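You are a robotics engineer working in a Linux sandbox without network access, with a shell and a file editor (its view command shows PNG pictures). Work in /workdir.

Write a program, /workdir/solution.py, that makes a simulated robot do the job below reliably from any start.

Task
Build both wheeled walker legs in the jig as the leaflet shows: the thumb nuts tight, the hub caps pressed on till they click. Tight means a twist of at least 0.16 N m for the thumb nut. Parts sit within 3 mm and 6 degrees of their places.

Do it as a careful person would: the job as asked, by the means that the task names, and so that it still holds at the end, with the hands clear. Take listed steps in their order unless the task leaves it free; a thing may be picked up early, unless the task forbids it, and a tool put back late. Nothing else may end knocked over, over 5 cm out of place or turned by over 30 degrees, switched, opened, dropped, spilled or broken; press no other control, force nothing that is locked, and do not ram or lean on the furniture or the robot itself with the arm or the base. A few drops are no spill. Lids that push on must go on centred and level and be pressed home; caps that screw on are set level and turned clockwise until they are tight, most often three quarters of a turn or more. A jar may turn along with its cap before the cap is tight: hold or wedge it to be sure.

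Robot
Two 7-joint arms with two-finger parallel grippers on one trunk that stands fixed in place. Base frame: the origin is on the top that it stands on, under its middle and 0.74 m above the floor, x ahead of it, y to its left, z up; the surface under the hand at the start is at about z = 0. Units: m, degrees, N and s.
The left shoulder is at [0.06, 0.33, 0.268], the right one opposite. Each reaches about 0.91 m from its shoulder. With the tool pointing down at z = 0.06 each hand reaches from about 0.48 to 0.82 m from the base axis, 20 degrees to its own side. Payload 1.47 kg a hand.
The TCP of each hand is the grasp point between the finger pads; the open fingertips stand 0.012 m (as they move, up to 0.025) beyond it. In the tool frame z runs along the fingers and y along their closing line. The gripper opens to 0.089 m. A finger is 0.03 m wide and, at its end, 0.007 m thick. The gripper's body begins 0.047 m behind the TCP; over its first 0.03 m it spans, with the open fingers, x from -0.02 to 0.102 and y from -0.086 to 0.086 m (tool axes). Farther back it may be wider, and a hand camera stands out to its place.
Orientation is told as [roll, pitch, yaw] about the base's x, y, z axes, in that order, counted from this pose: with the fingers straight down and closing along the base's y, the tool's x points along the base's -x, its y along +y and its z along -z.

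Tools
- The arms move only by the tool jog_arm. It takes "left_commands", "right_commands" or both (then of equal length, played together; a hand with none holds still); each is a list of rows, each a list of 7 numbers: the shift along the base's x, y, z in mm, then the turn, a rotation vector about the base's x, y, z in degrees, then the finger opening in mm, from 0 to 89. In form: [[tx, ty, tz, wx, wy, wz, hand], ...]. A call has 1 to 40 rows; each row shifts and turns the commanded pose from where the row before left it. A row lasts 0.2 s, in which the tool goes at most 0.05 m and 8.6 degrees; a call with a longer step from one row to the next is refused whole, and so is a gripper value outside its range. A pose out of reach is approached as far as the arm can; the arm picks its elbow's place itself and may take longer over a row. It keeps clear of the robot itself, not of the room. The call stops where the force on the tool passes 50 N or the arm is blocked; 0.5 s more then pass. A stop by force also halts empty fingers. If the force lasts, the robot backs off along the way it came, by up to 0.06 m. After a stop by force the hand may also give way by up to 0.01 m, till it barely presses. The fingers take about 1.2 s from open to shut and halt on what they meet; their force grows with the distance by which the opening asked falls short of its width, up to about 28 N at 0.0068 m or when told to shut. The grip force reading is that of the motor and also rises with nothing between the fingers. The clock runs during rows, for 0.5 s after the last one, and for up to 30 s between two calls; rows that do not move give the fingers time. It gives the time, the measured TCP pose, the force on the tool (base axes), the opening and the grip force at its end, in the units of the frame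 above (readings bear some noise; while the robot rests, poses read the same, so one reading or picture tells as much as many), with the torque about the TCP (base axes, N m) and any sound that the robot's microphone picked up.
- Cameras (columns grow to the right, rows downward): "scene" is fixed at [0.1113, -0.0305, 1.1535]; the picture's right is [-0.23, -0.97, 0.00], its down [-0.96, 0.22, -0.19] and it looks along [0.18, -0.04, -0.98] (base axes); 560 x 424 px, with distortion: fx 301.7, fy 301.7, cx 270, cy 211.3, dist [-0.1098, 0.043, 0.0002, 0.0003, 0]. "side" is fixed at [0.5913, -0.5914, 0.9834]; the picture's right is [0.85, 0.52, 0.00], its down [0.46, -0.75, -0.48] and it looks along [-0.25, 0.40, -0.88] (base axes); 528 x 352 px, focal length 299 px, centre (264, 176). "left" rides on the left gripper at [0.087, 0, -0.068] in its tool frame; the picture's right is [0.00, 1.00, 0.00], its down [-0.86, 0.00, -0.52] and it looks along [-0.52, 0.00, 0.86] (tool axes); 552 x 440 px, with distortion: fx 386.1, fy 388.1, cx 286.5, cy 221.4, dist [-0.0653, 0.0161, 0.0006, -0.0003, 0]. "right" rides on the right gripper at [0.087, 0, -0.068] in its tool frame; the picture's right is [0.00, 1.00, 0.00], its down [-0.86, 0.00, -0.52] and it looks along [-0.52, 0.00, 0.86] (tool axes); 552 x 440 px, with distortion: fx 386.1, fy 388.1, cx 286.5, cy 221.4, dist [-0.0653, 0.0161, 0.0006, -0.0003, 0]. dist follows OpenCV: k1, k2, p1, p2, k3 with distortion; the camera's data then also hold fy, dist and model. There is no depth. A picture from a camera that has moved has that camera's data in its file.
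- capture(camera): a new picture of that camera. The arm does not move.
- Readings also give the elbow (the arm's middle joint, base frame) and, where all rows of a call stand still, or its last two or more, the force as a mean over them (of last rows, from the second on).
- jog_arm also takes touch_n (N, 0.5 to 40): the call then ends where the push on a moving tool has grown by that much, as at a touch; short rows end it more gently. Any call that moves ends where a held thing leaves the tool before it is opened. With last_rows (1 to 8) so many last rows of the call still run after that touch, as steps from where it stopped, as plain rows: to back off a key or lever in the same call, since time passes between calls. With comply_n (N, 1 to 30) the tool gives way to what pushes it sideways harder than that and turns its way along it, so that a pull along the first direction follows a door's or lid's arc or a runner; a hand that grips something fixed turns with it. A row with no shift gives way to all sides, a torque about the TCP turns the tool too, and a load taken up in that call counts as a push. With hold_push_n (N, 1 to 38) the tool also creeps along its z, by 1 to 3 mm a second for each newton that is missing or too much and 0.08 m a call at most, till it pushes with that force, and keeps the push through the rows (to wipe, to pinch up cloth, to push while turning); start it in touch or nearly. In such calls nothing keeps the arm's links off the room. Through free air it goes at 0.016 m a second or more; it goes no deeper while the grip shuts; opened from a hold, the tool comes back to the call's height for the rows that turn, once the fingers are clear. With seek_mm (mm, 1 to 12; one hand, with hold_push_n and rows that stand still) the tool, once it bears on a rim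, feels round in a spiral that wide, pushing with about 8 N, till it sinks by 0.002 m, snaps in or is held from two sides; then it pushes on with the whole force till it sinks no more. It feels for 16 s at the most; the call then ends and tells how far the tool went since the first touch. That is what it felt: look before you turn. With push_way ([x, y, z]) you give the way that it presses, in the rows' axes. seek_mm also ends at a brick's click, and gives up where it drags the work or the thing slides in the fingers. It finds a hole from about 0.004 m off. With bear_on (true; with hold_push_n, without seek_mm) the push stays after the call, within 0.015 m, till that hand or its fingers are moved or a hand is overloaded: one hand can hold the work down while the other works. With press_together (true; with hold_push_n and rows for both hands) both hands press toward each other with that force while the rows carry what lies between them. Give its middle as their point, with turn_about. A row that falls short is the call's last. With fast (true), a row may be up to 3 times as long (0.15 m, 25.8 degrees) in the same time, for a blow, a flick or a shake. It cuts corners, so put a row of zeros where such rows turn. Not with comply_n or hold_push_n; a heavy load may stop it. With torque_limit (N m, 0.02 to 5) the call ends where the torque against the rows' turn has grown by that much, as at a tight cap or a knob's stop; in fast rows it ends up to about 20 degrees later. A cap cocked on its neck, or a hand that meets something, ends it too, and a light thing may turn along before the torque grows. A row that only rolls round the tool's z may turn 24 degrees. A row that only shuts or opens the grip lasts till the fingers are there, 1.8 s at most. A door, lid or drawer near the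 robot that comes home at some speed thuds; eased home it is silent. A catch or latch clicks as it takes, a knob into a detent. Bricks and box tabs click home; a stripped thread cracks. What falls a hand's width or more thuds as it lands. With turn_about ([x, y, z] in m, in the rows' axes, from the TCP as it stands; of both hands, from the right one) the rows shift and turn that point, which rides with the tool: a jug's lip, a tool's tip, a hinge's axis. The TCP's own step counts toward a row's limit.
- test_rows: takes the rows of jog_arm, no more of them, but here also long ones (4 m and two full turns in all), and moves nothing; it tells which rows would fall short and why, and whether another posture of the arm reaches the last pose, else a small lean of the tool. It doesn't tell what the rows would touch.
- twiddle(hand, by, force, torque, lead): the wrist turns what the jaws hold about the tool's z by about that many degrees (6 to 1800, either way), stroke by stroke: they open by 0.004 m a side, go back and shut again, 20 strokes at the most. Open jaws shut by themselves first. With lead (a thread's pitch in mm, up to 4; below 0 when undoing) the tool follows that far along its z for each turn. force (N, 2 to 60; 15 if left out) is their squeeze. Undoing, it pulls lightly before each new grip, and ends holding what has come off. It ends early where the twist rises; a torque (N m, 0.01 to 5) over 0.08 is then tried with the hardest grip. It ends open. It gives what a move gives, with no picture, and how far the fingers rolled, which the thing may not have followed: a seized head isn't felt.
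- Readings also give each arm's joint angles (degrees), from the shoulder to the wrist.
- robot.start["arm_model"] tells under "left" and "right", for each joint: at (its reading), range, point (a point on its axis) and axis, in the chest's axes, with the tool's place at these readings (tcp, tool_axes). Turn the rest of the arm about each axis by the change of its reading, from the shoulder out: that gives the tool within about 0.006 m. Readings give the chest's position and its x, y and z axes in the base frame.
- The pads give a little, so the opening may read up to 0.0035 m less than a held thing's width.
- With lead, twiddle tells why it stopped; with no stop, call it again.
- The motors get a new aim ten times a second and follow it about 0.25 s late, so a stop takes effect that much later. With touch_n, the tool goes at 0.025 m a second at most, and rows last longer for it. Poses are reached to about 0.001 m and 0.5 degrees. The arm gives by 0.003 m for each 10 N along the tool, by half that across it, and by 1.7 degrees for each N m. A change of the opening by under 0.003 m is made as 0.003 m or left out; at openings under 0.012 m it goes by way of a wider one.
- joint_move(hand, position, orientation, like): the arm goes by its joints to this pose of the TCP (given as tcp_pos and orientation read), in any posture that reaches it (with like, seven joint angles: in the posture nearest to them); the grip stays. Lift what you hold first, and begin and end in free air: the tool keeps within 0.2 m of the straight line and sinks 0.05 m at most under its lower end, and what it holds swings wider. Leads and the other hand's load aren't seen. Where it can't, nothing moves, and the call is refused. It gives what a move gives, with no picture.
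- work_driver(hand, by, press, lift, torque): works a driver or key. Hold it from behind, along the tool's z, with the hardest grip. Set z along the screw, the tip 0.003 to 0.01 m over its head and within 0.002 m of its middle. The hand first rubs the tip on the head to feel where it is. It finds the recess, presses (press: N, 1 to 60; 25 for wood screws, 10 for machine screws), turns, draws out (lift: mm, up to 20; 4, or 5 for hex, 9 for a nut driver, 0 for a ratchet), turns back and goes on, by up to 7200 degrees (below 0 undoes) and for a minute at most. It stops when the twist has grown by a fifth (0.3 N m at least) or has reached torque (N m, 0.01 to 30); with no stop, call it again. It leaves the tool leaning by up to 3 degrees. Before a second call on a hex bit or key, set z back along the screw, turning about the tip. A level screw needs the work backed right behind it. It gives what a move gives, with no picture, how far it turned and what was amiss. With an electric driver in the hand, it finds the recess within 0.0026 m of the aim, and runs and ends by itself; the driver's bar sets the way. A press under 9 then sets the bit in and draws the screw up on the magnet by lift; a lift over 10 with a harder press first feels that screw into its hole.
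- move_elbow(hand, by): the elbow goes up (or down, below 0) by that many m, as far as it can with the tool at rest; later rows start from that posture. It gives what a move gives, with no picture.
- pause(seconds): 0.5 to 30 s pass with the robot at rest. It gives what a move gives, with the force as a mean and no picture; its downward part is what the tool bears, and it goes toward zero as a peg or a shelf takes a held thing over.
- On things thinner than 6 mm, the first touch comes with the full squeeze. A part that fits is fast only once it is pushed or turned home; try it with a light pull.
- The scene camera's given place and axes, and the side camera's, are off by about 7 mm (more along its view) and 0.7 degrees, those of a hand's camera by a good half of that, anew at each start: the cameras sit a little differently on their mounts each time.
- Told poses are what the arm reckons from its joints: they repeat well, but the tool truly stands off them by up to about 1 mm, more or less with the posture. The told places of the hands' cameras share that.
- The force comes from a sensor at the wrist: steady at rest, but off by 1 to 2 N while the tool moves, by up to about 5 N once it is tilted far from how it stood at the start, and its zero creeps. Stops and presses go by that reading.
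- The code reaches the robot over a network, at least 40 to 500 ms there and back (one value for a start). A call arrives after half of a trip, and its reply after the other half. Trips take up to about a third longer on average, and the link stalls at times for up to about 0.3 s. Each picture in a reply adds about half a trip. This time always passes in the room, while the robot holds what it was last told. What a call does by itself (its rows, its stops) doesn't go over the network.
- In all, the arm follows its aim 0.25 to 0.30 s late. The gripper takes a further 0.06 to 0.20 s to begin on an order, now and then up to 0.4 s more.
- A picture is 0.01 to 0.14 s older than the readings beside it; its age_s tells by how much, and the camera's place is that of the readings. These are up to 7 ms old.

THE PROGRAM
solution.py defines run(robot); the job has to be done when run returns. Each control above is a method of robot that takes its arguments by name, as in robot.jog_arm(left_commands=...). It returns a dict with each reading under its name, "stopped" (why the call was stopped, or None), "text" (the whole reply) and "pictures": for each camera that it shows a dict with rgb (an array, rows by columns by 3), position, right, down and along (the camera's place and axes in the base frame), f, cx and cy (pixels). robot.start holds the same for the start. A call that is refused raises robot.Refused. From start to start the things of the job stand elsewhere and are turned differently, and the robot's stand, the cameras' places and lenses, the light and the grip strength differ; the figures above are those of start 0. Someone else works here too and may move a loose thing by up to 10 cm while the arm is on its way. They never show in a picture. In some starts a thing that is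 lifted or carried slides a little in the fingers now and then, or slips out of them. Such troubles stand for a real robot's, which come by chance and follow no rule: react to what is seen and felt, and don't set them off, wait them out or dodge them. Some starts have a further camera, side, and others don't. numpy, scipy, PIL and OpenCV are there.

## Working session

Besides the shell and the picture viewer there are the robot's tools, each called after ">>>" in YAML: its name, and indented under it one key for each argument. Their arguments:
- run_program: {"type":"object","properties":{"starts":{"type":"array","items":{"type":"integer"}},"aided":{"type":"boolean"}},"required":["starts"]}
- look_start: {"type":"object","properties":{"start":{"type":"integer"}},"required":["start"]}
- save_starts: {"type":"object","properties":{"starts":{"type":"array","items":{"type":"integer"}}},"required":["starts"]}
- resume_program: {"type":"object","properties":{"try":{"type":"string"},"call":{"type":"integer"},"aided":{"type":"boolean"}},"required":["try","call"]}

Start 0 reads:
clock: 0.0
left_tcp_pos: [0.3888, -0.0428, 0.2785]
left_orientation: [0.0, 0.0, 0.0]
left_wrist_force: [0.0, 0.0, 0.0]
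left_wrist_torque: [0.0, 0.0, 0.0]
left_gripper_width: 0.0888
left_finger_force: 0.0
left_joint angles: [37.3, 3.8, 11.7, 104.2, -0.8, 72.0, -130.8]
left_elbow: [0.1098, 0.2791, 0.557]
right_tcp_pos: [0.3665, -0.5054, 0.3528]
right_orientation: [0.0, 0.0, 0.0]
right_wrist_force: [0.0, 0.0, 0.0]
right_wrist_torque: [0.0, 0.0, 0.0]
right_gripper_width: 0.0888
right_finger_force: 0.0
right_joint angles: [-61.1, -27.0, 23.8, 119.6, 10.5, 85.4, 139.5]
right_elbow: [0.0351, -0.2411, 0.5511]
chest position: [-0.0001, -0.0001, 0.2679]
chest axes: [[1.0, 0.0, 0.0], [0.0, 1.0, 0.0], [0.0, 0.0, 1.0]]
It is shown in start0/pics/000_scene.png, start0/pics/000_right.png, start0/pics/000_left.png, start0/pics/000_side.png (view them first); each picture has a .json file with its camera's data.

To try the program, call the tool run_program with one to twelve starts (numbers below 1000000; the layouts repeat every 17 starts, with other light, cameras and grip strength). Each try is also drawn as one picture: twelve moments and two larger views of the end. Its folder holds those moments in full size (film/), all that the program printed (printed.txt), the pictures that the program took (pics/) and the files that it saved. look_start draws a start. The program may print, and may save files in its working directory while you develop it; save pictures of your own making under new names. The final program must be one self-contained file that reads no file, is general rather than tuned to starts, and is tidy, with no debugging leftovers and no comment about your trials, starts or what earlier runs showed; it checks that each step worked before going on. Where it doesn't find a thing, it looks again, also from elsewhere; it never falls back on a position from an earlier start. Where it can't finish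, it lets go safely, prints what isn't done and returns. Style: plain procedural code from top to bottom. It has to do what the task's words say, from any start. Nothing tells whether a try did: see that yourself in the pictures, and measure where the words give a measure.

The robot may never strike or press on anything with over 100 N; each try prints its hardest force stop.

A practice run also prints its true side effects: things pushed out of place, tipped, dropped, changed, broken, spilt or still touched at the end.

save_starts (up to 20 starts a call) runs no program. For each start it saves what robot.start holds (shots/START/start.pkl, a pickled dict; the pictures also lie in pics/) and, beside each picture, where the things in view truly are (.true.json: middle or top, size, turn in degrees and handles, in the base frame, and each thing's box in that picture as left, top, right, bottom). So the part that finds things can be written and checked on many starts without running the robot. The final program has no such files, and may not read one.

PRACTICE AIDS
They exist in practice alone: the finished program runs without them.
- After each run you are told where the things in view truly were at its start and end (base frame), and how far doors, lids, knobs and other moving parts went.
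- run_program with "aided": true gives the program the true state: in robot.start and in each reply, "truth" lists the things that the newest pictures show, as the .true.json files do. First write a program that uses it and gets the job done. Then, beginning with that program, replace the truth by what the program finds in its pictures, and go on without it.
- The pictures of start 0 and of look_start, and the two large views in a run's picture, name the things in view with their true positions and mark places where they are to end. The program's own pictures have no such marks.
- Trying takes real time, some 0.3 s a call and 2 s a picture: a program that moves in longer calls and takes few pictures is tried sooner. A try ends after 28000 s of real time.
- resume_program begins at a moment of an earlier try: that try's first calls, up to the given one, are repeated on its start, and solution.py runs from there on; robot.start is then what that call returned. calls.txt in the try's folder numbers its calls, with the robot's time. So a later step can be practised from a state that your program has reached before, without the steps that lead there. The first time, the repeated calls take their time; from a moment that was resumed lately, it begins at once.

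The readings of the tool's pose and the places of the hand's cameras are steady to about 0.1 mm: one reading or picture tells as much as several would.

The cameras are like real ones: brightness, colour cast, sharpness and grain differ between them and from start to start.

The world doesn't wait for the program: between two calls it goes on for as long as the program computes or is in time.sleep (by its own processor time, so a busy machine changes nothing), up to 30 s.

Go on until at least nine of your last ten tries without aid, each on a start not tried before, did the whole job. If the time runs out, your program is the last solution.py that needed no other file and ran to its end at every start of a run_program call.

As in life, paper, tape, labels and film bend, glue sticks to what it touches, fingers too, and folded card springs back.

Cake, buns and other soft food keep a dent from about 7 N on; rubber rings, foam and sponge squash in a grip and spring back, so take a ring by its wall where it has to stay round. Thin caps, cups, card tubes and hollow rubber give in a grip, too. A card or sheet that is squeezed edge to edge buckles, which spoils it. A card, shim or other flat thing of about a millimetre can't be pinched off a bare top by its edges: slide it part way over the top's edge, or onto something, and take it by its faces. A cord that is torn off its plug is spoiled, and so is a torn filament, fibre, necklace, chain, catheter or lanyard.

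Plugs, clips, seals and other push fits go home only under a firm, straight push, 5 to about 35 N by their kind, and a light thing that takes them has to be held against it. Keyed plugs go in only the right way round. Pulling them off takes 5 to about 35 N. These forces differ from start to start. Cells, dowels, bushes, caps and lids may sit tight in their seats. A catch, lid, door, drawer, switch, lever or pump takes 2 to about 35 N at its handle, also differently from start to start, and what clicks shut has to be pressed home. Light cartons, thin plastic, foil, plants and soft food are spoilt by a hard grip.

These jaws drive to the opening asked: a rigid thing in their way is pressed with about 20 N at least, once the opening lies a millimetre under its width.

```bash
cd /workdir; ls -laR . | head -60; cat start0/pics/*.json; nproc; python3 --version
```

```text
.:
total 16
drwxr-xr-x  4 agent agent 4096 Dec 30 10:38 .
drwxr-xr-x 22 root  root  4096 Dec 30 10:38 ..
drwxr-xr-x  2 agent agent 4096 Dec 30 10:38 pics
drwxr-xr-x  3 agent agent 4096 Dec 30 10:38 start0

./pics:
total 8
drwxr-xr-x 2 agent agent 4096 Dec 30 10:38 .
drwxr-xr-x 4 agent agent 4096 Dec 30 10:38 ..

./start0:
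total 12
drwxr-xr-x 3 agent agent 4096 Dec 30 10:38 .
drwxr-xr-x 4 agent agent 4096 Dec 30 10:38 ..
drwxr-xr-x 2 agent agent 4096 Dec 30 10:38 pics

./start0/pics:
total 1272
drwxr-xr-x 2 agent agent   4096 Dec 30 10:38 .
drwxr-xr-x 3 agent agent   4096 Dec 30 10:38 ..
-rw-r--r-- 1 agent agent    277 Jan  1  1970 000_left.json
-rw-r--r-- 1 agent agent 349022 Jan  1  1970 000_left.png
-rw-r--r-- 1 agent agent    275 Jan  1  1970 000_right.json
-rw-r--r-- 1 agent agent 329860 Jan  1  1970 000_right.png
-rw-r--r-- 1 agent agent    277 Jan  1  1970 000_scene.json
-rw-r--r-- 1 agent agent 296500 Jan  1  1970 000_scene.png
-rw-r--r-- 1 agent agent    198 Jan  1  1970 000_side.json
-rw-r--r-- 1 agent agent 293068 Jan  1  1970 000_side.png
{"position": [0.3037, -0.0427, 0.3464], "right": [-0.0002, 1.0, -0.0004], "down": [0.8561, 0.0005, 0.5167], "along": [0.5167, -0.0002, -0.8561], "f": 386.1, "cx": 286.5, "cy": 221.4, "fy": 388.1, "dist": [-0.0653, 0.0161, 0.0006, -0.0003, 0], "model": "radial", "age_s": 0.039}{"position": [0.2793, -0.5053, 0.4209], "right": [-0.0011, 1.0, -0.0007], "down": [0.8566, 0.0013, 0.516], "along": [0.516, -0.0001, -0.8566], "f": 386.1, "cx": 286.5, "cy": 221.4, "fy": 388.1, "dist": [-0.0653, 0.0161, 0.0006, -0.0003, 0], "model": "radial", "age_s": 0.047}{"position": [0.1113, -0.0305, 1.1535], "right": [-0.2263, -0.9741, 0.0], "down": [-0.9569, 0.2223, -0.1867], "along": [0.1819, -0.0423, -0.9824], "f": 301.7, "cx": 270.0, "cy": 211.3, "fy": 301.7, "dist": [-0.1098, 0.043, 0.0002, 0.0003, 0], "model": "radial", "age_s": 0.097}{"position": [0.5913, -0.5914, 0.9834], "right": [0.8517, 0.5241, 0.0], "down": [0.4611, -0.7493, -0.4753], "along": [-0.2491, 0.4048, -0.8798], "f": 298.9, "cx": 264.0, "cy": 176.0, "age_s": 0.099}2
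Python 3.13.15
```

View /workdir/start0/pics/000_scene.png

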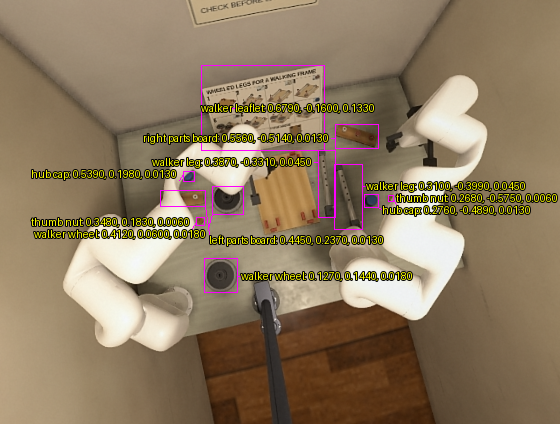

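View /workdir/start0/pics/000_right.png

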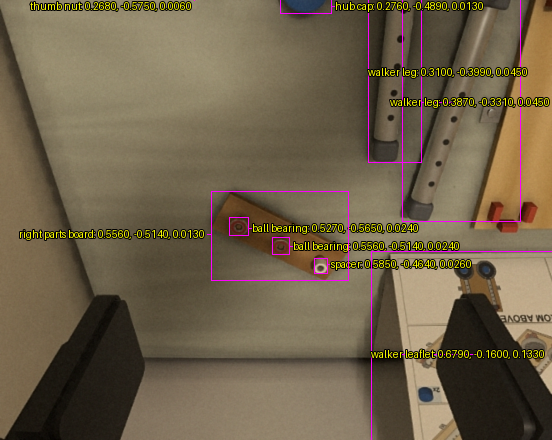

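View /workdir/start0/pics/000_left.png

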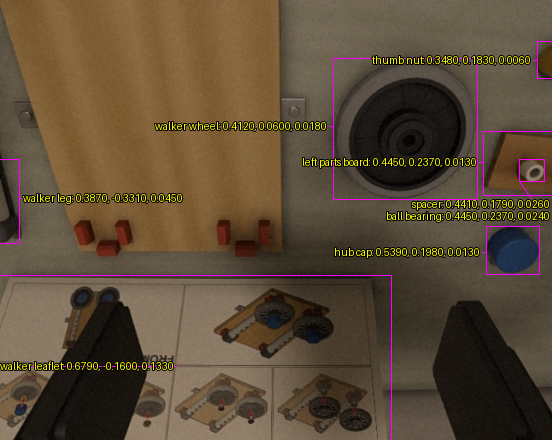

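View /workdir/start0/pics/000_side.png

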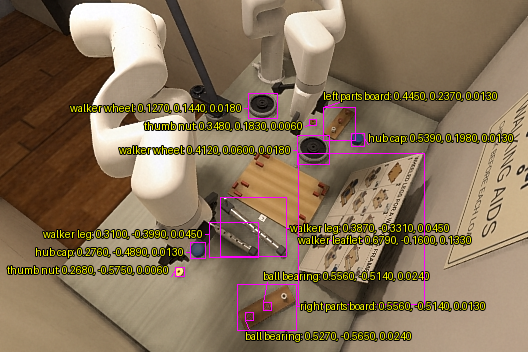

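>>> save_starts:
  starts: [0,1,2,3,4,5,6,7,8,9,10,11,12,13,14,15,16]

```text
shots/0: start.pkl, pics/000_scene.true.json, pics/000_right.true.json, pics/000_left.true.json, pics/000_side.true.json
shots/1: start.pkl, pics/000_scene.true.json, pics/000_right.true.json, pics/000_left.true.json, pics/000_side.true.json
shots/2: start.pkl, pics/000_scene.true.json, pics/000_right.true.json, pics/000_left.true.json, pics/000_side.true.json
shots/3: start.pkl, pics/000_scene.true.json, pics/000_right.true.json, pics/000_left.true.json, pics/000_side.true.json
shots/4: start.pkl, pics/000_scene.true.json, pics/000_right.true.json, pics/000_left.true.json, pics/000_side.true.json
shots/5: start.pkl, pics/000_scene.true.json, pics/000_right.true.json, pics/000_left.true.json, pics/000_side.true.json
shots/6: start.pkl, pics/000_scene.true.json, pics/000_right.true.json, pics/000_left.true.json, pics/000_side.true.json
shots/7: start.pkl, pics/000_scene.true.json, pics/000_right.true.json, pics/000_left.true.json
shots/8: start.pkl, pics/000_scene.true.json, pics/000_right.true.json, pics/000_left.true.json, pics/000_side.true.json
shots/9: start.pkl, pics/000_scene.true.json, pics/000_right.true.json, pics/000_left.true.json, pics/000_side.true.json
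shots/10: start.pkl, pics/000_scene.true.json, pics/000_right.true.json, pics/000_left.true.json, pics/000_side.true.json
shots/11: start.pkl, pics/000_scene.true.json, pics/000_right.true.json, pics/000_left.true.json, pics/000_side.true.json
shots/12: start.pkl, pics/000_scene.true.json, pics/000_right.true.json, pics/000_left.true.json, pics/000_side.true.json
shots/13: start.pkl, pics/000_scene.true.json, pics/000_right.true.json, pics/000_left.true.json, pics/000_side.true.json
shots/14: start.pkl, pics/000_scene.true.json, pics/000_right.true.json, pics/000_left.true.json, pics/000_side.true.json
shots/15: start.pkl, pics/000_scene.true.json, pics/000_right.true.json, pics/000_left.true.json, pics/000_side.true.json
shots/16: start.pkl, pics/000_scene.true.json, pics/000_right.true.json, pics/000_left.true.json, pics/000_side.true.json
```

```bash
cd /workdir; ls shots/0 shots/0/pics; cat shots/0/pics/000_scene.true.json; echo; cat shots/0/pics/000_left.true.json; echo;  cat shots/0/pics/000_right.true.json; python3 -c "
import pickle
s=pickle.load(open('shots/0/start.pkl','rb'))
for k,v in s.items():
    if k!='pictures': print(k,':',v)
for k,v in s['pictures'].items():
    print(k,{a:(b if a!='rgb' else b.shape) for a,b in v.items()})
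"; python3 -c "import cv2,scipy,numpy;print(cv2.__version__,scipy.__version__,numpy.__version__)"; pip list 2>/dev/null; free -g
```

```text
shots/0:
pics
start.pkl

shots/0/pics:
000_left.json
000_left.png
000_left.true.json
000_right.json
000_right.png
000_right.true.json
000_scene.json
000_scene.png
000_scene.true.json
000_side.json
000_side.png
000_side.true.json
{"time_s": 0.0, "things": [{"name": "walker leg", "centre": [0.387, -0.331, 0.045], "size": [0.032, 0.27, 0.09], "yaw": -98.0, "tilt": 0, "foot_top_z": [0.0, 0.09], "box": [318, 150, 335, 217]}, {"name": "spacer", "centre": [0.441, 0.179, 0.026], "size": [0.016, 0.015, 0.012], "yaw": -95.0, "tilt": 0, "foot_top_z": [0.02, 0.032]}, {"name": "ball bearing", "centre": [0.445, 0.237, 0.024], "size": [0.022, 0.022, 0.007], "yaw": -95.0, "tilt": 0, "foot_top_z": [0.02, 0.027]}, {"name": "walker wheel", "centre": [0.127, 0.144, 0.018], "size": [0.125, 0.125, 0.036], "yaw": 109.0, "tilt": 0, "foot_top_z": [0.0, 0.036], "box": [204, 258, 237, 292]}, {"name": "walker leg", "centre": [0.31, -0.399, 0.045], "size": [0.032, 0.27, 0.09], "yaw": -90.0, "tilt": 0, "foot_top_z": [0.0, 0.09], "box": [334, 164, 362, 229]}, {"name": "spacer", "centre": [0.585, -0.464, 0.026], "size": [0.016, 0.015, 0.012], "yaw": -120.0, "tilt": 0, "foot_top_z": [0.02, 0.032]}, {"name": "ball bearing", "centre": [0.556, -0.514, 0.024], "size": [0.022, 0.022, 0.007], "yaw": -120.0, "tilt": 0, "foot_top_z": [0.02, 0.027]}, {"name": "walker wheel", "centre": [0.412, 0.06, 0.018], "size": [0.125, 0.125, 0.036], "yaw": -83.0, "tilt": 0, "foot_top_z": [0.0, 0.036], "box": [212, 186, 243, 214]}, {"name": "ball bearing", "centre": [0.527, -0.565, 0.024], "size": [0.022, 0.022, 0.007], "yaw": -120.0, "tilt": 0, "foot_top_z": [0.02, 0.027]}, {"name": "thumb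 nut", "centre": [0.348, 0.183, 0.006], "size": [0.026, 0.026, 0.012], "yaw": 147.0, "tilt": 0, "foot_top_z": [0.0, 0.013], "box": [196, 217, 204, 225]}, {"name": "hub cap", "centre": [0.539, 0.198, 0.013], "size": [0.046, 0.046, 0.026], "yaw": 164.0, "tilt": 0, "foot_top_z": [0.0, 0.026], "box": [183, 171, 194, 181]}, {"name": "thumb nut", "centre": [0.268, -0.575, 0.006], "size": [0.026, 0.026, 0.012], "yaw": 3.0, "tilt": 0, "foot_top_z": [0.0, 0.013], "box": [388, 195, 393, 201]}, {"name": "hub cap", "centre": [0.276, -0.489, 0.013], "size": [0.046, 0.046, 0.026], "yaw": -62.0, "tilt": 0, "foot_top_z": [0.0, 0.026], "box": [364, 194, 378, 207]}, {"name": "walker leaflet", "centre": [0.679, -0.16, 0.133], "size": [0.42, 0.193, 0.265], "yaw": -90.0, "tilt": 0, "foot_top_z": [0.0, 0.265], "box": [201, 65, 324, 150]}, {"name": "left parts board", "centre": [0.445, 0.237, 0.013], "size": [0.17, 0.055, 0.026], "yaw": -95.0, "tilt": 0, "foot_top_z": [0.0, 0.026], "box": [160, 190, 205, 206]}, {"name": "right parts board", "centre": [0.556, -0.514, 0.013], "size": [0.17, 0.055, 0.026], "yaw": -120.0, "tilt": 0, "foot_top_z": [0.0, 0.026], "box": [335, 124, 378, 148]}]}
{"time_s": 0.0, "things": [{"name": "walker leg", "centre": [0.387, -0.331, 0.045], "size": [0.032, 0.27, 0.09], "yaw": -98.0, "tilt": 0, "foot_top_z": [0.0, 0.09], "box": [-6, 159, 19, 243]}, {"name": "spacer", "centre": [0.441, 0.179, 0.026], "size": [0.016, 0.015, 0.012], "yaw": -95.0, "tilt": 0, "foot_top_z": [0.02, 0.032], "box": [519, 159, 544, 181]}, {"name": "ball bearing", "centre": [0.445, 0.237, 0.024], "size": [0.022, 0.022, 0.007], "yaw": -95.0, "tilt": 0, "foot_top_z": [0.02, 0.027], "box": [573, 168, 578, 183]}, {"name": "walker wheel", "centre": [0.127, 0.144, 0.018], "size": [0.125, 0.125, 0.036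], "yaw": 109.0, "tilt": 0, "foot_top_z": [0.0, 0.036]}, {"name": "walker leg", "centre": [0.31, -0.399, 0.045], "size": [0.032, 0.27, 0.09], "yaw": -90.0, "tilt": 0, "foot_top_z": [0.0, 0.09]}, {"name": "spacer", "centre": [0.585, -0.464, 0.026], "size": [0.016, 0.015, 0.012], "yaw": -120.0, "tilt": 0, "foot_top_z": [0.02, 0.032]}, {"name": "ball bearing", "centre": [0.556, -0.514, 0.024], "size": [0.022, 0.022, 0.007], "yaw": -120.0, "tilt": 0, "foot_top_z": [0.02, 0.027]}, {"name": "walker wheel", "centre": [0.412, 0.06, 0.018], "size": [0.125, 0.125, 0.036], "yaw": -83.0, "tilt": 0, "foot_top_z": [0.0, 0.036], "box": [333, 58, 477, 199]}, {"name": "ball bearing", "centre": [0.527, -0.565, 0.024], "size": [0.022, 0.022, 0.007], "yaw": -120.0, "tilt": 0, "foot_top_z": [0.02, 0.027]}, {"name": "thumb nut", "centre": [0.348, 0.183, 0.006], "size": [0.026, 0.026, 0.012], "yaw": 147.0, "tilt": 0, "foot_top_z": [0.0, 0.013], "box": [537, 41, 576, 78]}, {"name": "hub cap", "centre": [0.539, 0.198, 0.013], "size": [0.046, 0.046, 0.026], "yaw": 164.0, "tilt": 0, "foot_top_z": [0.0, 0.026], "box": [486, 226, 539, 274]}, {"name": "thumb nut", "centre": [0.268, -0.575, 0.006], "size": [0.026, 0.026, 0.012], "yaw": 3.0, "tilt": 0, "foot_top_z": [0.0, 0.013]}, {"name": "hub cap", "centre": [0.276, -0.489, 0.013], "size": [0.046, 0.046, 0.026], "yaw": -62.0, "tilt": 0, "foot_top_z": [0.0, 0.026]}, {"name": "walker leaflet", "centre": [0.679, -0.16, 0.133], "size": [0.42, 0.193, 0.265], "yaw": -90.0, "tilt": 0, "foot_top_z": [0.0, 0.265], "box": [-6, 275, 391, 459]}, {"name": "left parts board", "centre": [0.445, 0.237, 0.013], "size": [0.17, 0.055, 0.026], "yaw": -95.0, "tilt": 0, "foot_top_z": [0.0, 0.026], "box": [483, 131, 578, 195]}, {"name": "right parts board", "centre": [0.556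, -0.514, 0.013], "size": [0.17, 0.055, 0.026], "yaw": -120.0, "tilt": 0, "foot_top_z": [0.0, 0.026]}]}
{"time_s": 0.0, "things": [{"name": "walker leg", "centre": [0.387, -0.331, 0.045], "size": [0.032, 0.27, 0.09], "yaw": -98.0, "tilt": 0, "foot_top_z": [0.0, 0.09], "box": [402, -15, 520, 221]}, {"name": "spacer", "centre": [0.441, 0.179, 0.026], "size": [0.016, 0.015, 0.012], "yaw": -95.0, "tilt": 0, "foot_top_z": [0.02, 0.032]}, {"name": "ball bearing", "centre": [0.445, 0.237, 0.024], "size": [0.022, 0.022, 0.007], "yaw": -95.0, "tilt": 0, "foot_top_z": [0.02, 0.027]}, {"name": "walker wheel", "centre": [0.127, 0.144, 0.018], "size": [0.125, 0.125, 0.036], "yaw": 109.0, "tilt": 0, "foot_top_z": [0.0, 0.036]}, {"name": "walker leg", "centre": [0.31, -0.399, 0.045], "size": [0.032, 0.27, 0.09], "yaw": -90.0, "tilt": 0, "foot_top_z": [0.0, 0.09], "box": [368, -16, 421, 162]}, {"name": "spacer", "centre": [0.585, -0.464, 0.026], "size": [0.016, 0.015, 0.012], "yaw": -120.0, "tilt": 0, "foot_top_z": [0.02, 0.032], "box": [314, 258, 327, 273]}, {"name": "ball bearing", "centre": [0.556, -0.514, 0.024], "size": [0.022, 0.022, 0.007], "yaw": -120.0, "tilt": 0, "foot_top_z": [0.02, 0.027], "box": [272, 237, 289, 254]}, {"name": "walker wheel", "centre": [0.412, 0.06, 0.018], "size": [0.125, 0.125, 0.036], "yaw": -83.0, "tilt": 0, "foot_top_z": [0.0, 0.036]}, {"name": "ball bearing", "centre": [0.527, -0.565, 0.024], "size": [0.022, 0.022, 0.007], "yaw": -120.0, "tilt": 0, "foot_top_z": [0.02, 0.027], "box": [229, 217, 248, 235]}, {"name": "thumb nut", "centre": [0.348, 0.183, 0.006], "size": [0.026, 0.026, 0.012], "yaw": 147.0, "tilt": 0, "foot_top_z": [0.0, 0.013]}, {"name": "hub cap", "centre": [0.539, 0.198, 0.013], "size": [0.046, 0.046, 0.026], "yaw": 164.0, "tilt": 0,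 "foot_top_z": [0.0, 0.026]}, {"name": "thumb nut", "centre": [0.268, -0.575, 0.006], "size": [0.026, 0.026, 0.012], "yaw": 3.0, "tilt": 0, "foot_top_z": [0.0, 0.013], "box": [198, -16, 225, -8]}, {"name": "hub cap", "centre": [0.276, -0.489, 0.013], "size": [0.046, 0.046, 0.026], "yaw": -62.0, "tilt": 0, "foot_top_z": [0.0, 0.026], "box": [280, -16, 331, 13]}, {"name": "walker leaflet", "centre": [0.679, -0.16, 0.133], "size": [0.42, 0.193, 0.265], "yaw": -90.0, "tilt": 0, "foot_top_z": [0.0, 0.265], "box": [371, 251, 578, 459]}, {"name": "left parts board", "centre": [0.445, 0.237, 0.013], "size": [0.17, 0.055, 0.026], "yaw": -95.0, "tilt": 0, "foot_top_z": [0.0, 0.026]}, {"name": "right parts board", "centre": [0.556, -0.514, 0.013], "size": [0.17, 0.055, 0.026], "yaw": -120.0, "tilt": 0, "foot_top_z": [0.0, 0.026], "box": [211, 191, 348, 280]}]}stopped : None
text : clock: 0.0
left_tcp_pos: [0.3888, -0.0428, 0.2785]
left_orientation: [0.0, 0.0, 0.0]
left_wrist_force: [0.0, 0.0, 0.0]
left_wrist_torque: [0.0, 0.0, 0.0]
left_gripper_width: 0.0888
left_finger_force: 0.0
left_joint angles: [37.3, 3.8, 11.7, 104.2, -0.8, 72.0, -130.8]
left_elbow: [0.1098, 0.2791, 0.557]
right_tcp_pos: [0.3665, -0.5054, 0.3528]
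right_orientation: [0.0, 0.0, 0.0]
right_wrist_force: [0.0, 0.0, 0.0]
right_wrist_torque: [0.0, 0.0, 0.0]
right_gripper_width: 0.0888
right_finger_force: 0.0
right_joint angles: [-61.1, -27.0, 23.8, 119.6, 10.5, 85.4, 139.5]
right_elbow: [0.0351, -0.2411, 0.5511]
chest position: [-0.0001, -0.0001, 0.2679]
chest axes: [[1.0, 0.0, 0.0], [0.0, 1.0, 0.0], [0.0, 0.0, 1.0]]
clock : 0.0
left_tcp_pos : [0.3888, -0.0428, 0.2785]
left_orientation : [0.0, 0.0, 0.0]
left_wrist_force : [0.0, 0.0, 0.0]
left_wrist_torque : [0.0, 0.0, 0.0]
left_gripper_width : 0.0888
left_finger_force : 0.0
left_joint angles : [37.3, 3.8, 11.7, 104.2, -0.8, 72.0, -130.8]
left_elbow : [0.1098, 0.2791, 0.557]
right_tcp_pos : [0.3665, -0.5054, 0.3528]
right_orientation : [0.0, 0.0, 0.0]
right_wrist_force : [0.0, 0.0, 0.0]
right_wrist_torque : [0.0, 0.0, 0.0]
right_gripper_width : 0.0888
right_finger_force : 0.0
right_joint angles : [-61.1, -27.0, 23.8, 119.6, 10.5, 85.4, 139.5]
right_elbow : [0.0351, -0.2411, 0.5511]
chest position : [-0.0001, -0.0001, 0.2679]
chest axes : [[1.0, 0.0, 0.0], [0.0, 1.0, 0.0], [0.0, 0.0, 1.0]]
arm_model : {'left': {'at': [37.26, 3.78, 11.71, 104.22, -0.8, 72.04, -130.8], 'range': [[-175.0, 175.0], [-116.0, 118.0], [-175.0, 175.0], [-3.0, 181.0], [-175.0, 175.0], [-95.0, 178.0], [-175.0, 175.0]], 'point': [[0.06, 0.33, 0.0], [0.06, 0.33, 0.0], [0.0754, 0.3183, 0.2924], [0.1098, 0.2788, 0.289], [0.3392, 0.0148, 0.2574], [0.3392, 0.0148, 0.2574], [0.3889, -0.0428, 0.1604]], 'axis': [[0.0, 0.0, -1.0], [0.6054, 0.7959, 0.0], [-0.0525, 0.0399, -0.9978], [0.754, 0.6568, -0.0134], [-0.6218, 0.7202, 0.3077], [0.7569, 0.6536, -0.0001], [-0.0003, 0.0006, 1.0]], 'slides': [False, False, False, False, False, False, False], 'tcp': [0.3889, -0.0429, 0.0106], 'tool_axes': [[-1.0, -0.0002, -0.0003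], [-0.0002, 1.0, -0.0006], [0.0003, -0.0006, -1.0]]}, 'right': {'at': [-61.13, -26.96, 23.81, 119.57, 10.54, 85.43, 139.45], 'range': [[-175.0, 175.0], [-116.0, 118.0], [-175.0, 175.0], [-3.0, 181.0], [-175.0, 175.0], [-95.0, 178.0], [-175.0, 175.0]], 'point': [[0.06, -0.33, 0.0], [0.06, -0.33, 0.0], [-0.0041, -0.2137, 0.2612], [0.0351, -0.2409, 0.283], [0.3085, -0.4558, 0.3318], [0.3085, -0.4558, 0.3318], [0.3663, -0.5053, 0.2348]], 'axis': [[0.0, 0.0, 1.0], [0.8757, 0.4828, 0.0], [-0.2189, 0.397, 0.8914], [0.6274, 0.7569, -0.183], [0.7579, -0.6475, -0.0792], [0.6495, 0.7604, -0.0007], [-0.0002, -0.0008, -1.0]], 'slides': [False, False, False, False, False, False, False], 'tcp': [0.3663, -0.5054, 0.085], 'tool_axes': [[-1.0, -0.0008, 0.0002], [-0.0008, 1.0, -0.0008], [-0.0002, -0.0008, -1.0]]}}
scene {'position': array([ 0.1113, -0.0305,  1.1535]), 'right': array([-0.2263, -0.9741,  0.    ]), 'down': array([-0.9569,  0.2223, -0.1867]), 'along': array([ 0.1819, -0.0423, -0.9824]), 'f': 301.7, 'cx': 270.0, 'cy': 211.3, 'fy': 301.7, 'dist': array([-0.1098,  0.043 ,  0.0002,  0.0003,  0.    ]), 'model': 'radial', 'age_s': 0.097, 'rgb': (424, 560, 3)}
right {'position': array([ 0.2793, -0.5053,  0.4209]), 'right': array([-1.1e-03,  1.0e+00, -7.0e-04]), 'down': array([0.8566, 0.0013, 0.516 ]), 'along': array([ 5.160e-01, -1.000e-04, -8.566e-01]), 'f': 386.1, 'cx': 286.5, 'cy': 221.4, 'fy': 388.1, 'dist': array([-0.0653,  0.0161,  0.0006, -0.0003,  0.    ]), 'model': 'radial', 'age_s': 0.047, 'rgb': (440, 552, 3)}
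left {'position': array([ 0.3037, -0.0427,  0.3464]), 'right': array([-2.e-04,  1.e+00, -4.e-04]), 'down': array([8.561e-01, 5.000e-04, 5.167e-01]), 'along': array([ 5.167e-01, -2.000e-04, -8.561e-01]), 'f': 386.1, 'cx': 286.5, 'cy': 221.4, 'fy': 388.1, 'dist': array([-0.0653,  0.0161,  0.0006, -0.0003,  0.    ]), 'model': 'radial', 'age_s': 0.039, 'rgb': (440, 552, 3)}
side {'position': array([ 0.5913, -0.5914,  0.9834]), 'right': array([0.8517, 0.5241, 0.    ]), 'down': array([ 0.4611, -0.7493, -0.4753]), 'along': array([-0.2491,  0.4048, -0.8798]), 'f': 298.9, 'cx': 264.0, 'cy': 176.0, 'age_s': 0.099, 'rgb': (352, 528, 3)}
4.12.0 1.16.1 2.3.5
               total        used        free      shared  buff/cache   available
Mem:               3           0           3           0           0           3
Swap:              0           0           0
```

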